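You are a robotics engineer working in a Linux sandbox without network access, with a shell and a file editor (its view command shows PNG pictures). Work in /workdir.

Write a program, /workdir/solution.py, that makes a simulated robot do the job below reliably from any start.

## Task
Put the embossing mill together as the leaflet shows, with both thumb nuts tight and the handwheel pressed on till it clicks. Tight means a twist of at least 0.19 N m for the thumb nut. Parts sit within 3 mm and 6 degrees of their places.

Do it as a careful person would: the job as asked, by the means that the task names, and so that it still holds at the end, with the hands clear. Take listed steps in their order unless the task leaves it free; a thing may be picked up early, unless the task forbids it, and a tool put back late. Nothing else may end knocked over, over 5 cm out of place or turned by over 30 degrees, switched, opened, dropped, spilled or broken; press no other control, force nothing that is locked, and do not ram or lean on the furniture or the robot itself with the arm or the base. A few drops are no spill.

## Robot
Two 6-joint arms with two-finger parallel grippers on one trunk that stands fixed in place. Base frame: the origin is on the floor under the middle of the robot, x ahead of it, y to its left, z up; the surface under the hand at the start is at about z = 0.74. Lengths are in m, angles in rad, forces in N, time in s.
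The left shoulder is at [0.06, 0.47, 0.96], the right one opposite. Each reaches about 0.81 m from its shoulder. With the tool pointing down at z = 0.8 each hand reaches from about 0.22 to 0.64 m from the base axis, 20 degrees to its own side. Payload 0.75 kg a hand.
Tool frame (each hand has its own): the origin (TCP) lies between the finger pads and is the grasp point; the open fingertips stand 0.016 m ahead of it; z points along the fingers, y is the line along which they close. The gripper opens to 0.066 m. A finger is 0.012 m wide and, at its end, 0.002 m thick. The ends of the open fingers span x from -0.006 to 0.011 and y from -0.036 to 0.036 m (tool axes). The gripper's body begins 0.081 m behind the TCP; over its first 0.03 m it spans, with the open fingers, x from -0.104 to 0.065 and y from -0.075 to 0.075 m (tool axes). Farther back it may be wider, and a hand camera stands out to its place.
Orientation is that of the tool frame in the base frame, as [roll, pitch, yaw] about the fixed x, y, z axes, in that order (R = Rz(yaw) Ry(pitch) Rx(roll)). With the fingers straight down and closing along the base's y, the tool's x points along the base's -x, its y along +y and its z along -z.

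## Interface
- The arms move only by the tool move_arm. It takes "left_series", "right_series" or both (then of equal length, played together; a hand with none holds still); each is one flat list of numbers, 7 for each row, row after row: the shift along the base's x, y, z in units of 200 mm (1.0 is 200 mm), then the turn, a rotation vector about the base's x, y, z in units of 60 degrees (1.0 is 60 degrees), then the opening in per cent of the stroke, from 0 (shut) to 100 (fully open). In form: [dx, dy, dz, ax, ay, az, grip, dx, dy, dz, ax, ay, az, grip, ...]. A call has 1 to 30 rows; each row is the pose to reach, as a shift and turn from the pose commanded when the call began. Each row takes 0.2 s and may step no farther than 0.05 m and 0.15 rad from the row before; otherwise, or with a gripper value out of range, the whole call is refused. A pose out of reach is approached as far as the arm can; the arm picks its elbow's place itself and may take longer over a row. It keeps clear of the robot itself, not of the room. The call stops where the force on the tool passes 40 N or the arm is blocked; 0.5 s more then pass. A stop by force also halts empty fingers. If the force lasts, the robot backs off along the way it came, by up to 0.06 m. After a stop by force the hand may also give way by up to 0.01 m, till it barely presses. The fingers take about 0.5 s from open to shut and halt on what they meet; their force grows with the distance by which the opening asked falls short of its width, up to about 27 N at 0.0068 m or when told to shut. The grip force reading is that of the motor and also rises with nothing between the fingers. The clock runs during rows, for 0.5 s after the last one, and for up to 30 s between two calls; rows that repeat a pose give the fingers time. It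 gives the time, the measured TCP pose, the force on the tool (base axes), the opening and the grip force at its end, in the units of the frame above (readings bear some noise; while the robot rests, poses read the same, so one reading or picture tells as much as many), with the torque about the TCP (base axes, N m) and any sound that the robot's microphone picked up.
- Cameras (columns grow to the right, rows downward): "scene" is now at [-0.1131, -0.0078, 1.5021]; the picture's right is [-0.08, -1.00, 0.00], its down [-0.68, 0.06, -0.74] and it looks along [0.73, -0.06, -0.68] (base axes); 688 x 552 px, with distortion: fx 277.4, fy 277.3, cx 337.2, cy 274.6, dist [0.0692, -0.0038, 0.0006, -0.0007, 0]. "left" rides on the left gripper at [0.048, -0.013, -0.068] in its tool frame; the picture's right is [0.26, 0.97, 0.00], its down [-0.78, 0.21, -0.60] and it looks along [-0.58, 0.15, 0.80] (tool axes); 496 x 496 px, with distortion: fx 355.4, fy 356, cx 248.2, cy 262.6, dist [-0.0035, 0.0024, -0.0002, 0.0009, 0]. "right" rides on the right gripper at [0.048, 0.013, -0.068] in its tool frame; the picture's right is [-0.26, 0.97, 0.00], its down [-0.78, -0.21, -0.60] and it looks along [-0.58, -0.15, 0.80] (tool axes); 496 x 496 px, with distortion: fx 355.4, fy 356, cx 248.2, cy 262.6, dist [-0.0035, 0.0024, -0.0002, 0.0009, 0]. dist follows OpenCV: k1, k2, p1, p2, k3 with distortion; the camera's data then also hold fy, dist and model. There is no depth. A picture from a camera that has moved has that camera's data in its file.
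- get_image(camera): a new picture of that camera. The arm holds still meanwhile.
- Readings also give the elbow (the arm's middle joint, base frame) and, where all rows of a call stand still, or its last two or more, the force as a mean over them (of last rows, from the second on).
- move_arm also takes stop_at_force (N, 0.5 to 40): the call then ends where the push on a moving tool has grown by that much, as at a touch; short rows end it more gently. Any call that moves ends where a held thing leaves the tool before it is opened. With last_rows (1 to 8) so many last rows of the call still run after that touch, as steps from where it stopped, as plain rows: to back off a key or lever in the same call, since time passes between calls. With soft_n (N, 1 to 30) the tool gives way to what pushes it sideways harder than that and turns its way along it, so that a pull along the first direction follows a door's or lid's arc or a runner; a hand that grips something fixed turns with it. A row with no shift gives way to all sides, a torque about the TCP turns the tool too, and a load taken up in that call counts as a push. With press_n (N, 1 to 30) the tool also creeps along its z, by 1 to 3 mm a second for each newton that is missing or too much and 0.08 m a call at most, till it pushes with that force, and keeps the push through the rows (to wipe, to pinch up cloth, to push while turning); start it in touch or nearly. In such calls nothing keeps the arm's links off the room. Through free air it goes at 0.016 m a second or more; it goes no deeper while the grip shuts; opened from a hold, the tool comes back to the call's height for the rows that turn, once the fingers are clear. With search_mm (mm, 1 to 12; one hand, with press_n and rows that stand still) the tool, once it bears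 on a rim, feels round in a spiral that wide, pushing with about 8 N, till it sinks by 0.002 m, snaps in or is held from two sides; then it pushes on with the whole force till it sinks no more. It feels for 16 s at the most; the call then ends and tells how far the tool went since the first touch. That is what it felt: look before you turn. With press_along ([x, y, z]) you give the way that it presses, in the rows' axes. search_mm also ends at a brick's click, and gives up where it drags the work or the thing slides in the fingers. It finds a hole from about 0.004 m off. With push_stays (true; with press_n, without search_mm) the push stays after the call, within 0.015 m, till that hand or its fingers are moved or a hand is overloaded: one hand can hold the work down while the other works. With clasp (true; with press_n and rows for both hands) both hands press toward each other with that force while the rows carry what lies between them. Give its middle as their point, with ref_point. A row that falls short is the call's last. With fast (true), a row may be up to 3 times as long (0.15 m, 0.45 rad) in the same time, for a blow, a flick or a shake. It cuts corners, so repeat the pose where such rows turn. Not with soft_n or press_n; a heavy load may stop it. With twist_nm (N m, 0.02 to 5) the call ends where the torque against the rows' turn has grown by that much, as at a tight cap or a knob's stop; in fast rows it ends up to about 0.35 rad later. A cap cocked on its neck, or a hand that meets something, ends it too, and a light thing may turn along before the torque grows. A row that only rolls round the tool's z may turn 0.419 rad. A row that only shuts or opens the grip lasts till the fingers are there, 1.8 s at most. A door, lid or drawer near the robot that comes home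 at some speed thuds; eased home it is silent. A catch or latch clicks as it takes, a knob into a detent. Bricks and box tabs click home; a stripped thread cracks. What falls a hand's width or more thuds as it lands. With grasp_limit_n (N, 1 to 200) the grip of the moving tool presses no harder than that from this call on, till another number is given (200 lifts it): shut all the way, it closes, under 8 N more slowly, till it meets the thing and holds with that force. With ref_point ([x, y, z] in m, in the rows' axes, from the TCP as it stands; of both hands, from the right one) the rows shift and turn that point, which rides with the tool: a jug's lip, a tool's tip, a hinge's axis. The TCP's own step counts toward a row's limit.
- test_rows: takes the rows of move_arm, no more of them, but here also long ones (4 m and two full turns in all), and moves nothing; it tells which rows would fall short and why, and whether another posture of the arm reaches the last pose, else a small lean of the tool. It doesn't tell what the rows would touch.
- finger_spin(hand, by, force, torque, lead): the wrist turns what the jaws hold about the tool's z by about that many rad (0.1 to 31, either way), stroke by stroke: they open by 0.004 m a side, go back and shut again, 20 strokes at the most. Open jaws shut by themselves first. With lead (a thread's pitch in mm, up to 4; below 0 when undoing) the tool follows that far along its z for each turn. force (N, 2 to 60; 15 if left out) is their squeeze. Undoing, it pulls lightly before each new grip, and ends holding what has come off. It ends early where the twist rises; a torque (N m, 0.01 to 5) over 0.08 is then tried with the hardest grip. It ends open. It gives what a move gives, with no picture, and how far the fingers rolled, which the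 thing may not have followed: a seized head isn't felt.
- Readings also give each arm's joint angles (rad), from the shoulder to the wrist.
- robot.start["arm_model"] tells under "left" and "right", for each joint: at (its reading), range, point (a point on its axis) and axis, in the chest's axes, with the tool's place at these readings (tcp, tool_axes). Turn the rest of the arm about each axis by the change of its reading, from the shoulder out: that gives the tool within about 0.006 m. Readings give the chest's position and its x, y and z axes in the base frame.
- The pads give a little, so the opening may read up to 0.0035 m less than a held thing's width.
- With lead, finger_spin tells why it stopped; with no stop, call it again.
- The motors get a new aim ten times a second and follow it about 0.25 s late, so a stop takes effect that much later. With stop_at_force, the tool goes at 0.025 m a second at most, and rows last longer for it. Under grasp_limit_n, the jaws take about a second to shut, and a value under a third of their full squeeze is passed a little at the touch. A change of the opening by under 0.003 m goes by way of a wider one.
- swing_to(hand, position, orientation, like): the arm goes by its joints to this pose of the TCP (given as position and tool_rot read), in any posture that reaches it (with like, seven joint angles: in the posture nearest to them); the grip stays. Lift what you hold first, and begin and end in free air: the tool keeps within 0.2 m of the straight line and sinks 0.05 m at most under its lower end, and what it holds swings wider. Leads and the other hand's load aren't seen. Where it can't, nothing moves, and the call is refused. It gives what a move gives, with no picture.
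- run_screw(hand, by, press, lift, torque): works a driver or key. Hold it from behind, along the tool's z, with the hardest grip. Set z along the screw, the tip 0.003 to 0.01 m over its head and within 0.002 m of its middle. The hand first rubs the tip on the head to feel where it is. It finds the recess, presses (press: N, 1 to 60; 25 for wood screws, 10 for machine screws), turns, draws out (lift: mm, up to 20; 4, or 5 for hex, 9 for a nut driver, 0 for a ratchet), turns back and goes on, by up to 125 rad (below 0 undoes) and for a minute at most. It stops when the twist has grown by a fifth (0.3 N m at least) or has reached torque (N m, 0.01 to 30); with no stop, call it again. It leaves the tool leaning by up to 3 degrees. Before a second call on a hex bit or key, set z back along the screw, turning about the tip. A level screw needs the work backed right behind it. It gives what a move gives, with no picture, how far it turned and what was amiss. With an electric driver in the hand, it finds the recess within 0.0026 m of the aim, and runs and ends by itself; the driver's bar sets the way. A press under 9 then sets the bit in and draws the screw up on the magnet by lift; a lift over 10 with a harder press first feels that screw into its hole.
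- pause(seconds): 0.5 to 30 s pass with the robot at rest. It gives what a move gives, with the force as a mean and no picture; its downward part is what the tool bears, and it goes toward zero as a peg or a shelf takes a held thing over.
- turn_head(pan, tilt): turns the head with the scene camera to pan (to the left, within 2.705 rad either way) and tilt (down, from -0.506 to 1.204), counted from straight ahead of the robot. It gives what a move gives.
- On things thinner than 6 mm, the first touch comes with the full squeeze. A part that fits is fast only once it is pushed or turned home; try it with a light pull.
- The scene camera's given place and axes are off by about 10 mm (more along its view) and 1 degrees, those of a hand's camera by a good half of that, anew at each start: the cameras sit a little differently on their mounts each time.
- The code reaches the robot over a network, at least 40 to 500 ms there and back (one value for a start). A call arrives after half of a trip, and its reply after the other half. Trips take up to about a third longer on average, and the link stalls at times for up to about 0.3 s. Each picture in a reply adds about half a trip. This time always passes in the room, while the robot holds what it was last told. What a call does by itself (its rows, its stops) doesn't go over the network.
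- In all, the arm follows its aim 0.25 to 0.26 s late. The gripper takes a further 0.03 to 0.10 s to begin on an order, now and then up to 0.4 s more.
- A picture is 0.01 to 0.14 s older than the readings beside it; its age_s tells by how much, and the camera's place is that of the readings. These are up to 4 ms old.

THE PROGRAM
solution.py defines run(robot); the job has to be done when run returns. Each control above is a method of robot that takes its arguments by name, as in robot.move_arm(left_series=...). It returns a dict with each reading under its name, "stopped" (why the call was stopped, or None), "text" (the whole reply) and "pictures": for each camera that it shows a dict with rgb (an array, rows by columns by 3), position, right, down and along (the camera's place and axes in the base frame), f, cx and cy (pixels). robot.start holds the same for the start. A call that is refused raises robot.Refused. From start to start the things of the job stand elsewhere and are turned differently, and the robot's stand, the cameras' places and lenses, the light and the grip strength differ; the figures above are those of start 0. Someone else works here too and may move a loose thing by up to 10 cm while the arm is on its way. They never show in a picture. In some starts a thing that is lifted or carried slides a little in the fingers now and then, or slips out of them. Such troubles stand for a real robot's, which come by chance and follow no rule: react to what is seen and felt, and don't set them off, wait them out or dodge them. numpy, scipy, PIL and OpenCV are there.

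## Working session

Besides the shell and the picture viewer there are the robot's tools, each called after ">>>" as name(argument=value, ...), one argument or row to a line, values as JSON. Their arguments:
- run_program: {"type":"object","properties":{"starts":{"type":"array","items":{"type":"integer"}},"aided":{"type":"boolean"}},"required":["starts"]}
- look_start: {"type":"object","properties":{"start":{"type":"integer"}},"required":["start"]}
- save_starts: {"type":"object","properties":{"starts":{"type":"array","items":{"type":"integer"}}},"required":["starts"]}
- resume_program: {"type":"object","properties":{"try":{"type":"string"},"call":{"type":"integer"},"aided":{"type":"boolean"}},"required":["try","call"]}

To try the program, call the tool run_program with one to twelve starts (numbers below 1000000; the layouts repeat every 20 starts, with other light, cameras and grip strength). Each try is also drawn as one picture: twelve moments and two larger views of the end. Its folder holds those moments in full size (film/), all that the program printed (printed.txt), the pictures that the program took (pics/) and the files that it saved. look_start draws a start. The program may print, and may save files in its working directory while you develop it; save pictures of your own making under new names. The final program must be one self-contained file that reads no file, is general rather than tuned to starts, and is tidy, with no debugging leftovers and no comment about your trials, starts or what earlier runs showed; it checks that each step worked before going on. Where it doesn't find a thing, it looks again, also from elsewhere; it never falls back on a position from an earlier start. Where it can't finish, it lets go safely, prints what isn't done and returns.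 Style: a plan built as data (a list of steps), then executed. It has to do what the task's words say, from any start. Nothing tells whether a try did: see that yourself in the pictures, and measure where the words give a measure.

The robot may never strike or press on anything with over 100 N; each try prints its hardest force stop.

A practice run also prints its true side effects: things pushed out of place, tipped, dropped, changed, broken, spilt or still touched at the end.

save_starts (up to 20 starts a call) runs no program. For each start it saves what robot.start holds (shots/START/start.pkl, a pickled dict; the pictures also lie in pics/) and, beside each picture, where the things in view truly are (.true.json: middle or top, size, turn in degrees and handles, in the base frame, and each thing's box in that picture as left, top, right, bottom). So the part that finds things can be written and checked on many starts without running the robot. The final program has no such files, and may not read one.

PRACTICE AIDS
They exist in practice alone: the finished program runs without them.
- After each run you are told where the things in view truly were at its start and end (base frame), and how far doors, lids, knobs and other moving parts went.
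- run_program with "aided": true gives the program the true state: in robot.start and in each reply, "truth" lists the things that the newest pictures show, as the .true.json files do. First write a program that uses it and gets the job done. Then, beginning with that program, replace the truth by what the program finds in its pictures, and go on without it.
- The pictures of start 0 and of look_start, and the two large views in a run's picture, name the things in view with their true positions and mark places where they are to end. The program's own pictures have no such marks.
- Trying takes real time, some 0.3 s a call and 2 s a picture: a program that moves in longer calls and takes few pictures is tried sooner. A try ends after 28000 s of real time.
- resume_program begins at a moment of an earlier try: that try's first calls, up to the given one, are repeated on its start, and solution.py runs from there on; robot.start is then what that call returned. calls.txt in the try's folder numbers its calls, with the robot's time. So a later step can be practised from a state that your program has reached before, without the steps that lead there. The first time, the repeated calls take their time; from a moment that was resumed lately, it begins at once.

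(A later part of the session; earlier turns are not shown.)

View /workdir/pics/m.png

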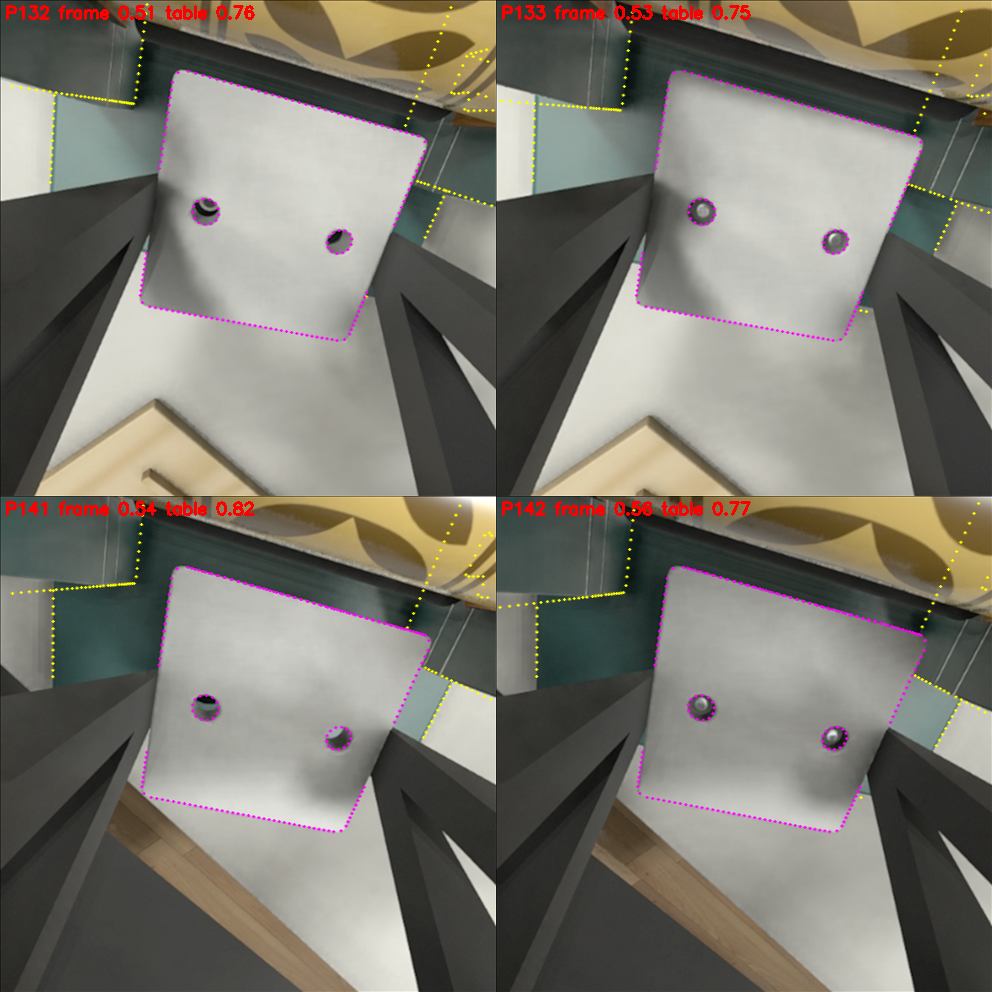

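```bash
cd /workdir; ls; wc -l src/*.py; cat mk.py; cat t38.py
```

```text
base.py
bb.pkl
col.pkl
debug.py
dev.py
e1.py
e20.py
e21.py
e22.py
e23.py
e24.py
ed.py
ex1.py
fa.pkl
fb.pkl
fi.sh
flip.pkl
fr.pkl
kin0.py
lg.sh
mk.py
mont.py
mount.pkl
o1.txt
o2.txt
p1.py
p2.py
pics
pm.py
runs
shots
small.pkl
solution.py
src
src_030
src_034
src_036
src_037
src_040
start0
t.py
t10.py
t11.py
t12.py
t13.py
t14.py
t15.py
t16.py
t17.py
t18.py
t19.py
t2.py
t20.py
t21.py
t22.py
t23.py
t24.py
t25.py
t26.py
t27.py
t28.py
t29.py
t3.py
t30.py
t31.py
t32.py
t33.py
t34.py
t35.py
t36.py
t37.py
t38.py
t4.py
t5.py
t6.py
t7.py
t8.py
t9.py
tab.py
v.py
    92 src/a_geometry.py
   134 src/b_solids.py
   241 src/c_models.py
   217 src/d_fitting.py
   141 src/e_finding.py
   274 src/f_arm.py
   127 src/g_planning.py
   263 src/h_job.py
   545 src/i_skills.py
    93 src/j_plan.py
  2127 total
# usage: mk.py final | mk.py [steps like 0-9,12] [run first] [exp.py]
import sys,glob,pickle,zlib,base64
src=''.join(open(f).read() for f in sorted(glob.glob('/workdir/src/*.py')))
a=sys.argv[1:]
if a[:1]!=['final']:
    exp=a.pop() if a and a[-1].endswith('.py') else None
    todo=[i for r in (a[0] if a else '0-99').split(',') for i in range(int(r.split('-')[0]),int(r.split('-')[-1])+1)]; saved=None
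    if len(a)>1:
        d=glob.glob(f'/workdir/runs/{a[1]}*')[0]; s=pickle.load(open(d+'/dbg.pkl','rb'))['states'][int(a[2])]
        saved=base64.b64encode(zlib.compress(pickle.dumps(s))).decode(); print('resume',d,'call',s['calls'])
    if exp: src+=open('/workdir/'+exp).read()+f'\nPLAN[{todo[-1]}].actions=(experiment,)\n'
    src+=open('/workdir/debug.py').read()+f'\nRESUME={(todo,saved)!r}\n'
compile(src,'s','exec'); open('/workdir/solution.py','w').write(src)
import glob,re,sys
for d in sorted(glob.glob('runs/03[67]*')+glob.glob('runs/04*')):
    L=open(d+'/log.txt').read().split('\n'); step=None; out={}
    for i,l in enumerate(L):
        if m:=re.match(r'=== step (\d+)',l): step=int(m[1])
        if step in (12,13):
            o=out.setdefault(step,[])
            if m:=re.match(r' pick .* by (\w+) .*grip \[(.*)\] leans (.*)',l): o.append(f'<{m[1][0]} {m[3]}>') if not o or o[-1][0]!='<' else None
            if m:=re.match(r'   feel_in \S+ \S+ (\w+) in (\d+)',l): o.append(m[2] if m[1]=='True' else 'X')
            if (m:=re.match(r'   => along (\S+) .* off \[(.*)\]',l)) and float(m[1])<3: o.append('('+' '.join('%.1f'%float(x) for x in m[2].split())+')')
    if out: print(d[5:8]+'/'+d[14:],' | '.join(f'{k}: '+' '.join(v) for k,v in out.items()))
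```

```bash
cd /workdir; cat src/a_geometry.py src/b_solids.py src/c_models.py
```

```text
"""Puts the embossing mill together with two arms and their hand cameras.

All lengths are in mm, poses are 4x4 matrices.  Parts are found by fitting small
solid models to the edges in the pictures; every move near a part is steered by
such a fit.
"""
from collections import Counter
from dataclasses import dataclass, field, replace
from functools import cache, cached_property
from itertools import combinations

import cv2
import numpy as np
from scipy.optimize import least_squares
from scipy.spatial.transform import Rotation

# ---------------------------------------------------------------- geometry

EX, EY, EZ = np.eye(3)


def unit(v):
    v = np.asarray(v, float)
    return v / (np.linalg.norm(v, axis=-1, keepdims=True) + 1e-12)


def rotation(vector):
    return Rotation.from_rotvec(vector).as_matrix()


def rotvec(matrix):
    return Rotation.from_matrix(matrix[:3, :3]).as_rotvec()


def pose(position=(0, 0, 0), axes=np.eye(3)):
    T = np.eye(4)
    T[:3, :3], T[:3, 3] = axes, position
    return T


def shift(x=0.0, y=0.0, z=0.0):
    return pose((x, y, z))


def turn(axis, degrees):
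    return pose(axes=rotation(np.radians(degrees) * np.asarray(axis, float)))


def inv(T):
    return pose(-T[:3, :3].T @ T[:3, 3], T[:3, :3].T)


def apply(T, points):
    return np.asarray(points, float) @ T[:3, :3].T + T[:3, 3]


def nudged(T, twist):
    """T shifted by twist[:3] and turned about its own origin by twist[3:]."""
    return pose(T[:3, 3] + twist[:3], rotation(twist[3:]) @ T[:3, :3])


def difference(A, B):
    """The twist that takes B to A."""
    return np.r_[A[:3, 3] - B[:3, 3], rotvec(A[:3, :3] @ B[:3, :3].T)]


def angle(a, b):
    return float(np.degrees(np.arccos(np.clip(unit(a) @ unit(b), -1, 1))))


def heading(T):
    return float(np.degrees(np.arctan2(T[1, 0], T[0, 0])))


def wrapped(degrees, period=360.0):
    return (degrees + period / 2) % period - period / 2


def spread(mm, degrees, axes=np.eye(3)):
    """Covariance of a twist, from standard deviations along and about the given axes."""
    sd = np.r_[np.broadcast_to(mm, 3), np.radians(np.broadcast_to(degrees, 3))]
    B = np.kron(np.eye(2), axes[:3, :3]) * sd
    return B @ B.T


def carried(cov, origin, point):
    """Covariance of a twist about origin, as a twist about another point."""
    A = np.eye(6)
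    A[:3, 3:] = np.cross(np.eye(3), np.asarray(point) - origin).T
    return A @ cov @ A.T


# ---------------------------------------------------------------- solid models

class Shape:
    """A union of convex solids, with points along its edges."""

    SIDES = 18

    def __init__(self, spacing=1.5):
        self.spacing = spacing
        self.solids, self.stuff, self.corners = [], [], []
        self.edges, self.cones = [], []

    def _solid(self, low, high, stuff):
        low, high = np.array(low, float), np.array(high, float)
        points = np.r_[low, high]
        faces = [low, high] + [np.array([low[i - 1], low[i], high[i], high[i - 1]]) for i in range(len(low))]
        planes = []
        for face in faces:
            middle = face.mean(0)
            normal = unit(np.cross(face - middle, np.roll(face, -1, 0) - middle).sum(0))
            normal *= np.sign(normal @ (middle - points.mean(0)))
            planes.append(np.r_[normal, (points @ normal).max()])
        self.solids.append(np.array(planes + [planes[0]] * (self.SIDES + 2 - len(planes))))
        self.stuff.append(stuff)
        self.corners.append(points)

    def line(self, a, b):
        a, b = np.array(a, float), np.array(b, float)
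        count = max(1, round(np.linalg.norm(b - a) / self.spacing - 0.3))
        along = (np.arange(count)[:, None] + 0.8) / (count + 0.6)
        self.edges.append(np.c_[a + along * (b - a), np.tile(unit(b - a), (count, 1)), np.zeros(count)])

    def circle(self, centre, axis, radius, mark=False):
        """A round edge; a mark is one that needs no crease in the solids, like the rim of a hole."""
        count = max(10, round(2 * np.pi * radius / self.spacing))
        out = self._ring(axis, count)
        self.edges.append(np.c_[np.array(centre) + radius * out, np.cross(axis, out), np.full(count, mark)])

    @staticmethod
    def _ring(axis, count):
        u = np.roll(axis, 1)
        phase = np.arange(count)[:, None] * 2 * np.pi / count
        return np.cos(phase) * u + np.sin(phase) * np.cross(axis, u)

    def loft(self, low, high, stuff, edges=True):
        self._solid(low, high, stuff)
        for i in range(len(low) if edges else 0):
            self.line(low[i - 1], low[i])
            self.line(high[i - 1], high[i])
            self.line(low[i], high[i])

    def box(self, x, y, z, stuff, top=None, edges=True):
        """A box over the given spans; top gives other x and y spans for its upper face."""
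        def face(x, y, z):
            return [(x[0], y[0], z), (x[1], y[0], z), (x[1], y[1], z), (x[0], y[1], z)]
        self.loft(face(x, y, z[0]), face(*(top or (x, y)), z[1]), stuff, edges)

    def lathe(self, origin, axis, profile, stuff):
        """A turned body; the profile lists (place along the axis, radius)."""
        ring = self._ring(axis, self.SIDES)
        for (s0, r0), (s1, r1) in zip(profile, profile[1:]):
            if s0 != s1:
                a, b = origin + s0 * axis, origin + s1 * axis
                self._solid(a + r0 * ring, b + r1 * ring, stuff)
                self.cones.append((a, b, r0, r1))
        for s, r in profile:
            self.circle(origin + s * axis, axis, r)

    def done(self):
        self.planes = np.array(self.solids, np.float32)
        self.stuff = np.array(self.stuff)
        self.middles = np.array([(c.min(0) + c.max(0)) / 2 for c in self.corners])
        self.radii = np.array([np.linalg.norm(c - m, axis=1).max() for c, m in zip(self.corners, self.middles)])
        self.edges = np.concatenate(self.edges or [np.zeros((0, 7))])
        return self

    def carrying(self, bodies):
        """This shape with other (shape, pose) pairs on it, which hide its edges and add none."""
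        s = Shape()
        s.edges, s.cones = [self.edges], self.cones
        for shape, T in [(self, np.eye(4))] + bodies:
            for corners, stuff in zip(shape.corners, shape.stuff):
                s._solid(*np.split(apply(T, corners), 2), stuff)
        return s.done()

    def outline(self, eye):
        """Edge points, their tangents and marks, with the outlines of round solids seen from eye."""
        found = [self.edges]
        for a, b, r0, r1 in self.cones:
            length, axis = np.linalg.norm(b - a), unit(b - a)
            height = (eye - a) @ axis
            across = eye - a - height * axis
            cos = np.clip((r0 + (r1 - r0) * height / length) / (np.linalg.norm(across) + 1e-9), -1, 1)
            count = max(1, round(length / self.spacing - 0.3))
            along = (np.arange(count)[:, None] + 0.8) / (count + 0.6)
            for side in (-1, 1):
                out = cos * unit(across) + side * np.sqrt(1 - cos * cos) * np.cross(axis, unit(across))
                start, end = a + r0 * out, b + r1 * out
                found.append(np.c_[start + along * (end - start), np.tile(unit(end - start), (count, 1)),
                                   np.zeros(count)])
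        found = np.concatenate(found)
        return found[:, :3], found[:, 3:6], found[:, 6] > 0

    def cast(self, eye, rays):
        """For unit rays from eye: distance, stuff and surface normal of the first hit."""
        distance, stuff, normal = np.full(len(rays), np.inf), np.zeros(len(rays), int), np.zeros((len(rays), 3))
        to = self.middles - eye
        ray, solid = np.nonzero((to * to).sum(1) - (rays @ to.T) ** 2 < self.radii ** 2)
        planes = self.planes[solid]
        rate = np.einsum('npk,nk->np', planes[..., :3], rays[ray].astype(np.float32)) + 1e-12
        t = (self.planes[..., 3] - self.planes[..., :3] @ eye.astype(np.float32))[solid] / rate
        entering = np.where(rate < 0, t, -np.inf)
        enter = entering.max(1, initial=-np.inf)
        hit = np.nonzero((enter > 0) & (enter < np.where(rate > 0, t, np.inf).min(1, initial=np.inf)))[0]
        hit = hit[np.argsort(-enter[hit])]
        distance[ray[hit]], stuff[ray[hit]] = enter[hit], self.stuff[solid[hit]]
        normal[ray[hit]] = planes[hit, entering[hit].argmax(1), :3]
        return distance, stuff, normal

    def depth(self, points):
        """How far points lie inside the shape; outside it is negative."""
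        return (self.planes[..., 3, None] - self.planes[..., :3] @ points.T.astype(np.float32)).min(1).max(0)


def cast(bodies, eye, rays):
    """The first hits among (shape, pose) pairs."""
    distance, stuff, normal = np.full(len(rays), np.inf), np.zeros(len(rays), int), np.zeros((len(rays), 3))
    for shape, T in bodies:
        d, s, n = shape.cast(apply(inv(T), eye), rays @ T[:3, :3])
        nearer = d < distance
        distance[nearer], stuff[nearer], normal[nearer] = d[nearer], s[nearer], n[nearer] @ T[:3, :3].T
    return distance, stuff, normal


# ---------------------------------------------------------------- the mill and the hand

GREEN, STEEL, BRONZE, BLACK, BRASS, WHITE, RED, FINGER, GUARD = range(1, 10)
SIGNS = (-1, 1)
TABLE = 740.0           # height of the work surface
HOUSING, POST, POST_TOP, STUD_TOP = 55.0, 22.0, 96.0, 116.0     # x of the housings, y of studs and dowels
PILLAR = (17.0, 50.0)
PAD = 3.4               # the middle of the finger pads, along the tool's x


def frame_shape():
    """The frame: x runs along the rollers to the handwheel's side, the studs stand at +y."""
    s = Shape(2.5)
    s.box((-74.3, 74.3), (-85.1, 85.1), (2.8, 13.9), GREEN)
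    for sx in SIGNS:
        x = sx * HOUSING
        xs = (x - 6.95, x + 6.95)
        s.box(xs, (-32, 32), (13.9, 35), GREEN)
        for sy in SIGNS:
            s.box(xs, (sy * 5.4, sy * 32), (35, 45), GREEN)
            s.box(xs, (sy * 10.4, sy * 32), (45, 93), GREEN)
            s.box(xs, (sy * 10.4, sy * 32), (93, POST_TOP), GREEN, top=(xs, (sy * 12.3, sy * 32)))
            pillar = np.array([sx * PILLAR[0], sy * PILLAR[1], 0])
            s.lathe(pillar, EZ, [(13.9, 8.1), (48, 8.1)], GREEN)
            s.lathe(pillar, EZ, [(48, 2.9), (52, 2.9), (54, 1.6)], STEEL)
        s.lathe(np.array([x, -POST, 0]), EZ, [(POST_TOP, 2.9), (102.5, 2.9), (105, 1.6)], STEEL)
        s.lathe(np.array([x, POST, 0]), EZ, [(POST_TOP, 2.9), (115, 2.9), (STUD_TOP, 2.2)], STEEL)
    return s.done()


def slider_shape(height, stuff):
    """The four flanges with which a bearing or a block rides on its housing."""
    s = Shape()
    for sx in SIGNS:
        for sy in SIGNS:
            xs, ys = (sx * 7.35, sx * 10.25), (sy * 7.6, sy * 14.95)
            s.box(xs, ys, (3, height), stuff)
            s.box((sx * 9, sx * 10.25), ys, (0, 3), stuff, top=(xs, ys))
    return s


def bearing_shape():
    s, xs = slider_shape(27, BRONZE), (-7.35, 7.35)
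    s.box(xs, (-9.95, 9.95), (0, 22), BRONZE)
    for sy in SIGNS:
        s.box(xs, (sy * 5.3, sy * 9.95), (22, 25), BRONZE)
        s.box(xs, (sy * 5.3, sy * 9.95), (25, 27), BRONZE, top=(xs, (sy * 7, sy * 9.95)))
    return s.done()


def block_shape():
    s, xs = slider_shape(23.2, BLACK), (-7.35, 7.35)
    s.box(xs, (-9.95, 9.95), (5.3, 23.2), BLACK)
    for sy in SIGNS:
        s.box(xs, (sy * 5.3, sy * 9.95), (1, 5.3), BLACK)
    return s.done()


def plate_shape(x, y, corner, holes, radius, stuff, bevel=0.0):
    s, faces = Shape(), []
    for z, less in ((0, 0), (8, bevel)):
        a, b = x - less, y - less
        half = [(a, b - corner), (a - corner, b), (corner - a, b), (-a, b - corner)]
        faces.append([(sign * u, sign * v, z) for sign in SIGNS for u, v in half])
        for hole in holes:
            s.circle((*hole, z), EZ, radius + less, mark=True)
    s.loft(*faces, stuff)
    return s.done()


def nut_shape():
    s = Shape(1.2)
    s.lathe(np.zeros(3), EZ, [(0, 7), (4, 7), (4, 12.1), (15, 12.1)], BRASS)
    for z, radius in ((0, 7), (0, 3.7), (15, 3.2)):
        s.circle((0, 0, z), EZ, radius, mark=True)
    return s.done()


def roller_shape(stuff, radius, long_end):
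    s = Shape(1.5)
    s.lathe(np.zeros(3), EX, [(-42.5, radius), (42.5, radius)], stuff)
    collar, short = [(42.5, 7), (46, 7), (47, 6), (47, 5)], [(63.4, 5), (64, 4.4)]
    s.lathe(np.zeros(3), -EX, collar + short, STEEL)
    s.lathe(np.zeros(3), EX, collar + ([(68, 5), (68, 4), (81.2, 4), (84, 2.5)] if long_end else short), STEEL)
    return s.done()


def wheel_shape():
    """The handwheel: its hub's face is at x = 0."""
    s = Shape()
    s.lathe(np.zeros(3), EX, [(0, 9.55), (5.2, 9.55), (5.2, 25.85), (21.4, 25.85)], RED)
    for radius in (4.1, 9.55):
        s.circle((0, 0, 0), EX, radius, mark=True)
    return s.done()


@cache
def finger_shape(width, margin=0.0):
    """Both fingers at an opening, in the tool frame; with a margin they only serve to mask the view."""
    s = Shape(1.5)
    for side in SIGNS:
        def section(z, x0, x1, y0, y1):
            ys = side * (width / 2 + y0 - margin), side * (width / 2 + y1 + margin)
            return np.array([(x0 - margin, ys[0], z), (x1 + margin, ys[0], z),
                             (x1 + margin, ys[1], z), (x0 - margin, ys[1], z)])
        tip, waist = section(16 + margin, -1.6, 8.4, 0.15, 1.85), section(-35, -19.5, 18.7, 4.95, 23.75)
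        knuckle, root = section(-45, -23, 26, 5.5, 26), section(-81, -23, 20, 8, 27)
        s.loft(tip, waist, GUARD if margin else FINGER, edges=False)
        s.loft(waist, knuckle, GUARD, edges=False)
        s.loft(knuckle, root, GUARD, edges=False)
        for i in range(4):
            s.line(tip[i - 1], tip[i])
            s.line(tip[i], tip[i] + 0.85 * (waist[i] - tip[i]))
    return s.done()


@cache
def hand_shape(width):
    """The whole hand, for keeping it clear of things."""
    s, fingers = Shape(4.0), finger_shape(width)
    for corners in fingers.corners:
        s.loft(corners[:4], corners[4:], GUARD)
    s.box((-26, 26), (-75, 75), (-112, -81), GUARD)
    s.box((-60, 30), (-40, 40), (-200, -108), GUARD)
    s.box((-104, -56), (-23, 23), (-140, -86), GUARD)
    s.box((26, 65), (-25, 25), (-90, -65), GUARD)
    return s.done()


@dataclass(eq=False)
class Kind:
    """A kind of part.  Its origin is at the middle of its foot, or on its axis."""
    name: str
    shape: Shape
    stuff: int
    twins: list                 # turns that leave the part looking and working the same
    rests: list                 # the ways in which it can lie on a level surface, the handiest first
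    grips: list = ()            # (tool pose in the part's frame, opening when shut on it, cost)
    turning: list = ()          # further grips, for turning a part over that has fallen
    steady: float = 18.0        # let go at this tilt, it still tips back into its rest
    axis: np.ndarray = None     # the axis of a round part
    holes: np.ndarray = None    # the line from one hole of a plate to the other
    flip: np.ndarray = None     # a turn that leaves the part looking much the same, though it is not

    def __post_init__(self):
        self.corners = np.concatenate(self.shape.corners)
        self.body = [c for c, stuff in zip(self.shape.corners, self.shape.stuff) if stuff == self.stuff]
        body = np.concatenate(self.body)
        self.middle = (body.min(0) + body.max(0)) / 2

    @cached_property
    def lying(self):
        """All the ways in which it can lie, at every twelve degrees."""
        ways = []
        for T in (turn(EZ, yaw) @ rest for rest in self.rests for yaw in range(0, 360, 12)):
            if all(self.apart(T, U) > 2 for U in ways):
                ways.append(T)
        return ways

    def apart(self, T, U):
        """By how many degrees two poses differ."""
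        return np.degrees(np.linalg.norm(rotvec(inv(self.nearest(T, U)) @ U)))

    def foot(self, T):
        return apply(T, self.corners)[:, 2].min()

    def nearest(self, T, wanted):
        """Of the poses that mean the same as T, the one that is turned most like wanted."""
        best = max((T @ twin for twin in self.twins), key=lambda U: np.trace(U[:3, :3].T @ wanted[:3, :3]))
        if self.axis is not None:
            best = best @ turn(self.axis, np.degrees(rotvec(inv(best) @ wanted) @ self.axis))
        return best


def grip(point, closing, lean=0.0, depth=0.0):
    """The tool coming from above, with a point of the part between the fingertips, depth behind their ends."""
    down = pose(axes=np.array([np.cross(closing, -EZ), closing, -EZ]).T)
    return shift(*point) @ down @ turn(EY, lean) @ shift(-PAD, 0, depth - 16)


def about(point, axis, degrees):
    return shift(*point) @ turn(axis, degrees) @ shift(*-np.array(point))


SAME = np.eye(4)
HALF_TURN = [SAME, turn(EZ, 180)]
SPINS = range(0, 360, 10)
ON_ANY_FACE = [SAME, turn(EX, 90), turn(EY, 90), turn(EX, 180)]
LEANS = (0, -10, 10, -20, 20, -30, 30)
SLANTS = (35, 45, 55, 70, 90, 110, 125, 135, 145)


def slider_grips(z):
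    return [(grip((0, y, z), EX, lean), 20.2, abs(lean) / 10 + (y > 0)) for y in (-11.3, 11.3) for lean in LEANS]


def slider_turning(height):
    return [(grip(side * point + (height / 2 + 4 * np.cos(np.radians(lean))) * EZ, closing, side * lean), width, 3)
            for point, closing, width in ((-9 * EY, EX, 20.2), (5.5 * EX, EY, 29.6))
            for side in SIGNS for lean in (0, 20, *SLANTS, 160, 180)]


def nut_turning():
    return [(grip((0, 0, 9), EX, side * lean, 3 * np.sin(np.radians(lean))), 23.5, 3)
            for side in SIGNS for lean in SLANTS]


def roller_grips():
    return [(grip((x, 0, 0), side * EY, lean, 4), 30.8, abs(lean) / 15 + abs(x) / 3)
            for x in (0, -8, 8) for side in SIGNS for lean in (0, -10, 10, -15, 15, -30, 30)]


FRAME = Kind('mill frame', frame_shape(), GREEN, [SAME], [SAME])
RUBBER_ROLLER = Kind('rubber roller', roller_shape(BLACK, 15.93, False), BLACK,
                     [turn(EX, a) @ half for a in SPINS for half in HALF_TURN], [SAME], roller_grips(), axis=EX)
BRASS_ROLLER = Kind('brass roller', roller_shape(BRASS, 16.1, True), BRASS,
                    [turn(EX, a) for a in SPINS], [SAME], roller_grips(), axis=EX, flip=turn(EZ, 180))
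BEARING = Kind('bronze bearing', bearing_shape(), BRONZE, HALF_TURN, ON_ANY_FACE, slider_grips(18),
               slider_turning(27), flip=about((0, 0, 13.5), EX, 180))
BLOCK = Kind('pressure block', block_shape(), BLACK, HALF_TURN, ON_ANY_FACE, slider_grips(16),
             slider_turning(23.2), flip=about((0, 0, 11.6), EX, 180))
BAR = Kind('clamp bar', plate_shape(7.9, 32, 2, [(0, -POST), (0, POST)], 3.25, STEEL, 0.3), STEEL,
           HALF_TURN, [SAME, turn(EY, 25)],
           [(grip((0, y, 2.5), side * EX, lean), 15.5, abs(lean) / 10 + abs(y - 11) / 2)
            for y in (11, 2, 20) for side in SIGNS for lean in LEANS],
           [(grip((0, 0, 5), EX, lean), 15.5, 5) for lean in (*LEANS, 40, -40)], holes=2 * POST * EY)
NUT = Kind('thumb nut', nut_shape(), BRASS, [turn(EZ, a) for a in SPINS], [turn(EY, a) for a in (0, 90, 180, 38)],
           [(grip((0, 0, 5), EX, lean), 23.5, abs(lean) / 10) for lean in (0, -10, 10, -20, 20, -30, 30, -40, 40)],
           nut_turning(), axis=EZ, flip=about((0, 0, 9.5), EX, 180))
FEED_TABLE = Kind('feed table', plate_shape(29, 28, 1.6, [(-PILLAR[0], 0), (PILLAR[0], 0)], 3.1, WHITE), WHITE,
                  HALF_TURN, [SAME], [(grip((0, y, 2.5), EX, lean), 57.7, abs(lean) / 10 + abs(y))
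                                      for y in (0, -5, 5) for lean in range(-25, 26, 5)],
                  [(grip((0, 0, 4), closing, lean), width, 5) for closing, width in ((EX, 57.7), (EY, 55.7))
                   for lean in (*LEANS, 40, -40)], holes=2 * PILLAR[0] * EX)
WHEEL = Kind('handwheel', wheel_shape(), RED, [turn(EX, a) for a in SPINS], [turn(EY, a) for a in (0, 90, -90, -72)],
             [(grip((13.3, 0, 0), -EY, lean, 7), 50.3, abs(lean) / 15) for lean in LEANS],
             [(grip((13.3, 0, 0), side * EY, way * lean, 2.5), 50.3, 3)
              for side in SIGNS for way in SIGNS for lean in (40, 45, 60, 75, 90)],
             steady=8, axis=EX, flip=about((13.3, 0, 0), EZ, 180))
```

```bash
cd /workdir; cat src/d_fitting.py src/e_finding.py
```

```text
# ---------------------------------------------------------------- fitting models to pictures

@dataclass
class Fit:
    pose: np.ndarray
    cov: np.ndarray
    score: float        # share of the expected edges that the picture shows
    evidence: float     # edges shown, less those missed; it tells poses apart that show different edges


class Picture:
    """One picture, with its camera's pose and the solids that ride in front of the camera."""

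    BINS = 8

    def __init__(self, data, camera=None, fingers=(), white=None):
        self.rgb = np.asarray(data['rgb'])
        self.size = np.array(self.rgb.shape[1::-1])
        self.focal = np.array([data['f'], data.get('fy', data['f'])])
        self.centre = np.array([data['cx'], data['cy']])
        self.dist = np.array(data.get('dist', np.zeros(5)), float)
        self.camera = self.reported(data) if camera is None else camera
        self.fingers, self.white = list(fingers), white
        self.smooth = cv2.GaussianBlur(self.rgb.astype(np.float32), (0, 0), 0.9)
        mixed = self.smooth @ np.array([[0.4, 1.5, 0], [0.4, -1.5, 1.2], [0.2, 0, -1.2]], np.float32)
        self.dx, self.dy = (cv2.Sobel(mixed, -1, a, 1 - a, scale=0.125) for a in (1, 0))
        self.level = 1.2 + 0.022 * cv2.GaussianBlur(mixed[..., 0], (0, 0), 3)
        self._maps = {}

    @staticmethod
    def reported(data):
        axes = np.array([data['right'], data['down'], data['along']]).T
        return pose(np.array(data['position']) * 1000, Rotation.from_matrix(axes).as_matrix())

    @property
    def eye(self):
        return self.camera[:3, 3]

    def project(self, points):
        c = apply(inv(self.camera), points)
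        x, y = np.moveaxis(np.clip(c[..., :2] / np.maximum(c[..., 2:], 1e-3), -3, 3), -1, 0)
        k1, k2, p1, p2, k3 = self.dist
        r = x * x + y * y
        radial = 1 + np.minimum(r, 4) * (k1 + np.minimum(r, 4) * (k2 + r * k3))
        return self.centre + self.focal * np.stack([x * radial + 2 * p1 * x * y + p2 * (r + 2 * x * x),
                                                    y * radial + 2 * p2 * x * y + p1 * (r + 2 * y * y)], -1)

    def rays(self, pixels):
        flat = ((np.array(pixels, float).reshape(-1, 1, 2) - self.centre) / self.focal)
        flat = cv2.undistortPoints(flat, np.eye(3), self.dist)[:, 0]
        return unit(np.c_[flat, np.ones(len(flat))] @ self.camera[:3, :3].T)

    def on_plane(self, pixels, z):
        rays = self.rays(pixels)
        return self.eye + rays * (z - self.eye[2]) / np.minimum(rays[:, 2:], -1e-3)

    def inside(self, pixels, margin=3):
        return ((pixels > margin) & (pixels < self.size - 1 - margin)).all(-1)

    @staticmethod
    def sample(image, pixels):
        pixels = np.asarray(pixels, np.float32)
        return cv2.remap(image, pixels[..., 0], pixels[..., 1], cv2.INTER_LINEAR, borderMode=cv2.BORDER_REPLICATE)

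    def edge_maps(self, blur):
        """For each edge direction, how near each pixel is to such an edge."""
        if blur not in self._maps:
            xx, xy, yy = ((a * b).sum(-1) for a, b in ((self.dx, self.dx), (self.dx, self.dy), (self.dy, self.dy)))
            disc = cv2.getStructuringElement(cv2.MORPH_ELLIPSE, (2 * (blur // 2) + 1,) * 2)
            maps = []
            for phase in np.arange(self.BINS) * np.pi / self.BINS:
                c, s = np.cos(phase), np.sin(phase)
                across = c * c * xx + 2 * c * s * xy + s * s * yy
                strength = np.maximum(across - 3 * (xx + yy - across), 0).astype(np.float32)
                near = cv2.GaussianBlur(cv2.dilate(strength / (strength + self.level ** 2), disc), (0, 0), blur / 2)
                near -= 0.5 * cv2.blur(near, (4 * blur + 5,) * 2)
                near[[0, -1], :] = near[:, [0, -1]] = 0.15
                maps.append(near)
            self._maps[blur] = np.array(maps)
        return self._maps[blur]


class Edges:
    """The edge points of a shape that a picture should show."""

    def __init__(self, picture, shape, T, others=(), limit=700):
        self.picture = picture
        points, tangents, marks = shape.outline(apply(inv(T), picture.eye))
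        world = apply(T, points)
        pixels = picture.project(world)
        along = picture.project(world + 0.1 * tangents @ T[:3, :3].T) - pixels
        distance = np.linalg.norm(world - picture.eye, axis=1)
        density = np.linalg.norm(along, axis=1) * 10 * distance / picture.focal[0]
        keep = np.nonzero(picture.inside(pixels) & (density > 0.25) & (distance > 20))[0]
        keep = keep[np.linspace(0, len(keep) - 1, min(len(keep), 3 * limit)).astype(int)]
        self.points, self.tangents, self.weight = points[:0], tangents[:0], np.zeros(0)
        if len(keep) == 0:
            return
        bodies = [(shape, T)] + list(others) + picture.fingers
        keep = keep[cast(bodies, picture.eye, picture.rays(pixels[keep]))[0] > distance[keep] - 1.0]
        if len(keep) == 0:
            return
        normals = unit(along[keep] @ [[0, 1], [-1, 0]])
        (d0, s0, n0), (d1, s1, n1) = (cast(bodies, picture.eye, picture.rays(pixels[keep] + k * normals))
                                      for k in (-1.6, 1.6))
        step = np.abs(np.minimum(d0, 1e4) - np.minimum(d1, 1e4))
        weight = np.select([marks[keep] | (s0 != s1), (n0 * n1).sum(1) < 0.8, step > 6], [1.0, 0.6, 0.3], 0.0)
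        weight *= (np.minimum(d0, d1) > distance[keep] - 15) & (s0 != GUARD) & (s1 != GUARD)
        self.index = keep[weight > 0]
        self.points, self.tangents = points[self.index], tangents[self.index]
        self.weight = (weight * np.minimum(density[keep], 1))[weight > 0]
        self.sides = np.c_[s0, s1][weight > 0]

    def linearise(self, T):
        """Pixels, normals in the picture, and how the pixels move with a twist of T."""
        project, arm = self.picture.project, self.points @ T[:3, :3].T
        world = arm + T[:3, 3]
        pixels = project(world)
        rate = np.stack([project(world + 0.05 * e) - pixels for e in np.eye(3)], -1) * 20
        normals = unit(np.einsum('nij,nj->ni', rate, self.tangents @ T[:3, :3].T) @ [[0, 1], [-1, 0]])
        return pixels, normals, np.concatenate([rate, np.cross(arm[:, None], rate)], -1)

    def match(self, pixels, normals, reach):
        """The offset of the likeliest edge along each normal, and how clear that edge is."""
        picture = self.picture
        offsets = np.arange(-np.ceil(2 * reach + 1), np.ceil(2 * reach + 1) + 0.1, 0.5)
        line = pixels[:, None] + offsets[:, None] * normals[:, None]
        tangents = (normals @ [[0, -1], [1, 0]])[:, None]
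        dx, dy = (sum(picture.sample(d, line + k * tangents) for k in (-1.5, 0, 1.5)) / 3
                  for d in (picture.dx, picture.dy))
        nx, ny = normals[:, 0, None, None], normals[:, 1, None, None]
        across, along = ((dx * nx + dy * ny) ** 2).sum(-1), ((dy * nx - dx * ny) ** 2).sum(-1)
        strength = np.maximum(across - 2 * along, 0)
        clear = strength / (strength + picture.sample(picture.level, pixels[:, None]) ** 2)
        peak = np.zeros_like(clear)
        peak[:, 1:-1] = (across[:, 1:-1] >= across[:, :-2]) & (across[:, 1:-1] > across[:, 2:])
        best = (peak * clear * strength ** 0.15 * np.exp(-0.5 * (offsets / reach) ** 2)).argmax(1)
        best, rows = np.clip(best, 1, len(offsets) - 2), np.arange(len(best))
        a, b, c = (np.sqrt(across[rows, best + k]) for k in (-1, 0, 1))
        between = np.clip(0.5 * (a - c) / np.minimum(a - 2 * b + c, -1e-6), -1, 1)
        return offsets[best] + 0.5 * between, (clear * peak)[rows, best]

    def refine(self, T, prior, information, reaches):
        """Robust least squares of the pose against the picture's edges and the prior."""
        for reach in reaches:
            pixels, normals, rate = self.linearise(T)
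            offset, clear = self.match(pixels, normals, reach)
            J = np.einsum('ni,nik->nk', normals, rate)
            step = np.zeros(6)
            for _ in range(3):
                agree = 1 / (1 + ((offset - J @ step) / (0.6 * reach)) ** 2) ** 2
                w = self.weight * clear * agree * 0.35
                H = information + J.T @ (J * w[:, None])
                step = np.linalg.solve(H, J.T @ (w * offset) + information @ difference(prior, T))
            T = nudged(T, step)
        shown = clear * np.exp(-0.5 * ((offset - J @ step) / 0.9) ** 2)
        return Fit(T, np.linalg.inv(H), float(shown @ self.weight / (self.weight.sum() + 8)),
                   float((shown - 0.3) @ self.weight))

    def search(self, T, cov, keep=5):
        """Likely poses within the prior's spread, by a random search over blurred edge maps."""
        rng = np.random.default_rng(0)
        pixels, normals, rate = self.linearise(T)
        root = np.linalg.cholesky(cov)
        some = rng.choice(len(pixels), min(len(pixels), 220), replace=False, p=self.weight / self.weight.sum())
        pixels, normals, weight = pixels[some], normals[some], self.weight[some] / self.weight[some].sum()
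        rate = (rate[some] @ root).reshape(-1, 6)
        bins = np.round(np.arctan2(normals[:, 1], normals[:, 0]) * Picture.BINS / np.pi).astype(int) % Picture.BINS
        metric = rate.T @ rate / len(some)

        def rate_all(guesses, blur):
            at = (guesses @ rate.T).astype(np.float32).reshape(len(guesses), -1, 2) + (pixels + 0.5).astype(np.float32)
            at = np.clip(at.astype(np.int32), 0, self.picture.size - 1)
            return self.picture.edge_maps(blur)[bins, at[..., 1], at[..., 0]] @ weight - 0.004 * (guesses ** 2).sum(1)

        def best_apart(guesses, scores, count, gap):
            chosen = []
            while len(chosen) < count and np.isfinite(scores.max()):
                chosen.append(guesses[scores.argmax()])
                away = guesses - chosen[-1]
                scores = np.where(((away @ metric) * away).sum(1) < gap ** 2, -np.inf, scores)
            return np.array(chosen)

        guesses = rng.normal(size=(int(np.clip(12 * np.trace(metric), 300, 6000)), 6)) * 1.2
        guesses = best_apart(guesses, rate_all(guesses, 8), 4 * keep, 7)
        for blur, stride, count in ((8, 4.0, 3 * keep), (4, 2.5, 3 * keep), (4, 1.6, 2 * keep), (2, 1.2, keep)):
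            steps = rng.normal(size=(len(guesses), 90, 6)) @ np.linalg.cholesky(
                np.linalg.inv(metric / stride ** 2 + 2 * np.eye(6))).T
            guesses = np.r_[guesses, (guesses[:, None] + steps).reshape(-1, 6)]
            guesses = best_apart(guesses, rate_all(guesses, blur), count, blur + 1)
        return [nudged(T, root @ g) for g in guesses]


def fit(picture, shape, prior, cov, others=(), keep=5):
    """The pose of a shape in a picture, given a prior pose and its covariance."""
    edges = Edges(picture, shape, prior, others)
    if len(edges.points) < 15:
        return Fit(prior, cov, 0.0, -np.inf)
    information = np.linalg.inv(cov)

    def merit(found):
        off = difference(found.pose, prior)
        return found.score - 0.003 * off @ information @ off

    fits = []
    for start in [prior] + edges.search(prior, cov, keep):
        fits.append(edges.refine(start, prior, information, (3, 2, 1.5, 1.2)))
    results = []
    for found in sorted(fits, key=merit)[-2:]:
        for reaches in ((2.5, 1.8, 1.3), (1.3, 1.0, 1.0)):
            edges = Edges(picture, shape, found.pose, others)
            found = (edges.refine(found.pose, prior, information, reaches) if len(edges.points) >= 15
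                     else Fit(prior, cov, 0.0, -np.inf))
        results.append(found)
    return max(results, key=merit)


# ---------------------------------------------------------------- finding things by colour

def silhouette(picture, solids, T):
    mask = np.zeros(picture.size[::-1], np.uint8)
    for corners in solids:
        pixels = picture.project(apply(T, corners))
        cv2.fillConvexPoly(mask, cv2.convexHull(np.round(pixels).astype(np.int32)), 1)
    return mask


def materials(picture):
    """The likely stuff at each pixel, and its brightness against the table's."""
    level = np.log((picture.smooth + 6) / (picture.white + 6))
    warm, yellow, light = level[..., 0] - level[..., 1], level[..., 1] - level[..., 2], level[..., 1]
    around = cv2.morphologyEx(light.astype(np.float32), cv2.MORPH_CLOSE, np.ones((61, 61)))
    dark = (light < -0.8) | (light < np.minimum(around - 0.4, -0.4))
    stuff = np.select([(warm < -0.09) & (np.abs(yellow) < 0.15) & (light < -0.2),
                       (warm > 0.42) & (yellow < 0.55 * warm),
                       (warm > 0.29) & (yellow > 0.38) & (warm > 0.48 * yellow),
                       (yellow > 0.44) & (warm > 0.1),
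                       (np.abs(warm) < 0.15) & (np.abs(yellow) < 0.2) & dark,
                       (np.abs(warm) < 0.1) & (np.abs(yellow) < 0.14)],
                      [GREEN, RED, BRONZE, BRASS, BLACK, WHITE], 0)
    for shape, T in picture.fingers:
        stuff[cv2.dilate(silhouette(picture, shape.corners, T), np.ones((5, 5))) > 0] = GUARD
    return stuff, light


def on_bench(point):
    return 190 < point[0] < 790 and abs(point[1]) < 560


def blob_guesses(picture, kind, stuff, others):
    """For each patch of the kind's colour that no other thing explains, the lying poses that cover it best."""
    colours = (BRONZE, BRASS) if kind.stuff in (BRONZE, BRASS) else (kind.stuff,)
    free = (stuff != GUARD).astype(np.uint8)
    for shape, T in others:
        alike = [corners for corners, colour in zip(shape.corners, shape.stuff) if colour in colours]
        free[cv2.dilate(silhouette(picture, alike, T), np.ones((5, 5))) > 0] = 0
    glare = np.ones((9, 9) if BRASS in colours else (3, 3))
    mask = cv2.morphologyEx(np.isin(stuff, colours) & free, cv2.MORPH_CLOSE, glare)
    count, labels, stats, centres = cv2.connectedComponentsWithStats(
        cv2.morphologyEx(mask, cv2.MORPH_OPEN, np.ones((3, 3))))

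    def laid(way, pixel):
        height = apply(way, kind.middle)[2] - kind.foot(way)
        rise = -0.25 * height if kind.stuff == GREEN else 7
        return shift(*picture.on_plane(pixel, TABLE + height + rise)[0]) @ way @ shift(*-kind.middle)

    for label in range(1, count):
        blob, centre, area = (labels == label).astype(np.uint8), centres[label], stats[label, cv2.CC_STAT_AREA]
        T = laid(SAME, centre)
        if (area < 40 or not on_bench(T[:3, 3]) or (stuff[blob > 0] == kind.stuff).mean() < 0.25
                or not 0.3 < area / (silhouette(picture, kind.body, T).sum() + 1) < 2.2):
            continue
        rated, guesses = [], []
        for way in kind.lying:
            drawn = cv2.moments(silhouette(picture, kind.body, laid(way, centre)) & free, True)
            if drawn['m00']:
                T = laid(way, 2 * centre - np.array([drawn['m10'], drawn['m01']]) / drawn['m00'])
                drawn = silhouette(picture, kind.body, T) & free
                overlap = cv2.countNonZero(drawn & blob) / cv2.countNonZero(drawn | blob)
                rated.append((overlap + 0.03 * (way[2, 2] > 0.99), T))
        for overlap, T in sorted(rated, key=lambda r: -r[0]):
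            alike = [U for U in guesses if np.abs((T - U)[2, :3]).max() < 0.01]
            if overlap > 0.45 and len(alike) < 2 and all(kind.apart(T, U) > 20 for U in alike):
                guesses.append(T)
        yield guesses


def hole_guesses(picture, kind, stuff, light):
    """Poses of a plate, from pairs of dark spots in a grey surface that lie as far apart as its holes."""
    size = 2 * int(5.5 * picture.focal[0] / (picture.eye[2] - TABLE)) + 1
    spots = cv2.morphologyEx(light.astype(np.float32), cv2.MORPH_BLACKHAT,
                             cv2.getStructuringElement(cv2.MORPH_ELLIPSE, (size, size)))
    _, _, stats, centres = cv2.connectedComponentsWithStats((spots > 0.33).astype(np.uint8))
    pale = (stuff == WHITE) | (picture.smooth.max(-1) > 248)
    grey = cv2.blur(pale.astype(np.float32), (size, size))
    holes = [picture.on_plane(c, TABLE + 18)[0] for c, (_, _, w, h, area) in zip(centres, stats)
             if max(w, h) < 1.3 * size and area > 0.03 * size ** 2 and grey[int(c[1]), int(c[0])] > 0.4]
    for a, b in combinations([hole for hole in holes if on_bench(hole)], 2):
        between = picture.project(a + np.linspace(0.25, 0.75, 7)[:, None] * (b - a)).astype(int)
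        if (abs(np.linalg.norm(b - a) / np.linalg.norm(kind.holes) - 1) < 0.12
                and pale[between[:, 1], between[:, 0]].mean() > 0.6):
            yaw = np.degrees(np.arctan2(*(b - a)[1::-1]) - np.arctan2(*kind.holes[1::-1]))
            yield [shift(*(a + b) / 2 - 8 * EZ) @ turn(EZ, yaw)]


def right_way_round(picture, kind, found, others):
    """The fit, flipped if the picture speaks for that by those edges in which the two ways differ."""
    if kind.flip is None:
        return found
    poses, distance = (found.pose, found.pose @ kind.flip), np.linalg.norm(picture.eye - found.pose[:3, 3])
    edges = [Edges(picture, kind.shape, T, others) for T in poses]
    if min(len(some.points) for some in edges) < 15:
        return found
    drawn, votes = [some.linearise(T)[:2] for some, T in zip(edges, poses)], []
    for some, (pixels, normals), (rivals, _) in zip(edges, drawn, drawn[::-1]):
        own = np.linalg.norm(pixels[:, None] - rivals, axis=2).min(1) > 1.3 * picture.focal[0] / distance
        offset, clear = some.match(pixels, normals, 1.5)
        votes.append((clear * np.exp(-0.5 * (offset * distance / 200) ** 2) - 0.3) @ (own * some.weight))
    return replace(found, pose=poses[1]) if votes[1] > votes[0] + 2 else found


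def find(picture, kind, tilt=0.8, others=()):
    """All things of a kind that lie in view; tilt is how well the camera's own tilt is known."""
    stuff, light = materials(picture)
    groups = (blob_guesses(picture, kind, stuff, others) if kind.holes is None
              else hole_guesses(picture, kind, stuff, light))
    found = []
    for guesses in groups:
        fits = []
        for T in guesses:
            middle = apply(T, kind.middle)
            slide = np.r_[(middle - picture.eye) / (middle[2] - picture.eye[2]), 0, 0, 0]
            mm, degrees = (10, 9) if kind.stuff == GREEN else (3, 6)
            cov = spread((mm + tilt, mm + tilt, 3), (tilt, tilt, degrees)) + np.outer(slide, slide) * (6 + 2 * tilt) ** 2
            fits.append(fit(picture, kind.shape, T, carried(cov, middle, T[:3, 3]), others))
        best = max(fits, key=lambda f: f.evidence * (1.15 if f.pose[2, 2] > 0.9 else 1), default=None)
        if best and best.score > 0.4 and abs(kind.foot(best.pose) - TABLE - 7) < 22 + 5 * tilt:
            found.append(right_way_round(picture, kind, best, others))
    return sorted(found, key=lambda f: -f.score)


def fit_all(pictures, kind, guesses, others):
    """The pose of a part that several pictures bear out best; its score is their mean."""
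    fits = [Fit(T, carried(spread(5, (7, 7, 9)), apply(T, kind.middle), T[:3, 3]), 0, 0) for T in guesses]
    for turns, picture in enumerate(2 * pictures):
        renewed = []
        for old in fits:
            new = fit(picture, kind.shape, old.pose, old.cov + spread(2, 1), others, keep=3)
            fresh = turns != len(pictures)
            renewed.append(Fit(new.pose, new.cov, fresh * old.score + new.score / len(pictures),
                               fresh * old.evidence + max(new.evidence, 0)))
        fits = []
        for new in sorted(renewed, key=lambda f: -f.evidence):
            if len(fits) < max(4, len(renewed) // 2) and all(kind.apart(new.pose, f.pose) > 8 for f in fits):
                fits.append(new)
    return right_way_round(pictures[-1], kind, fits[0], others) if pictures else fits[0]
```

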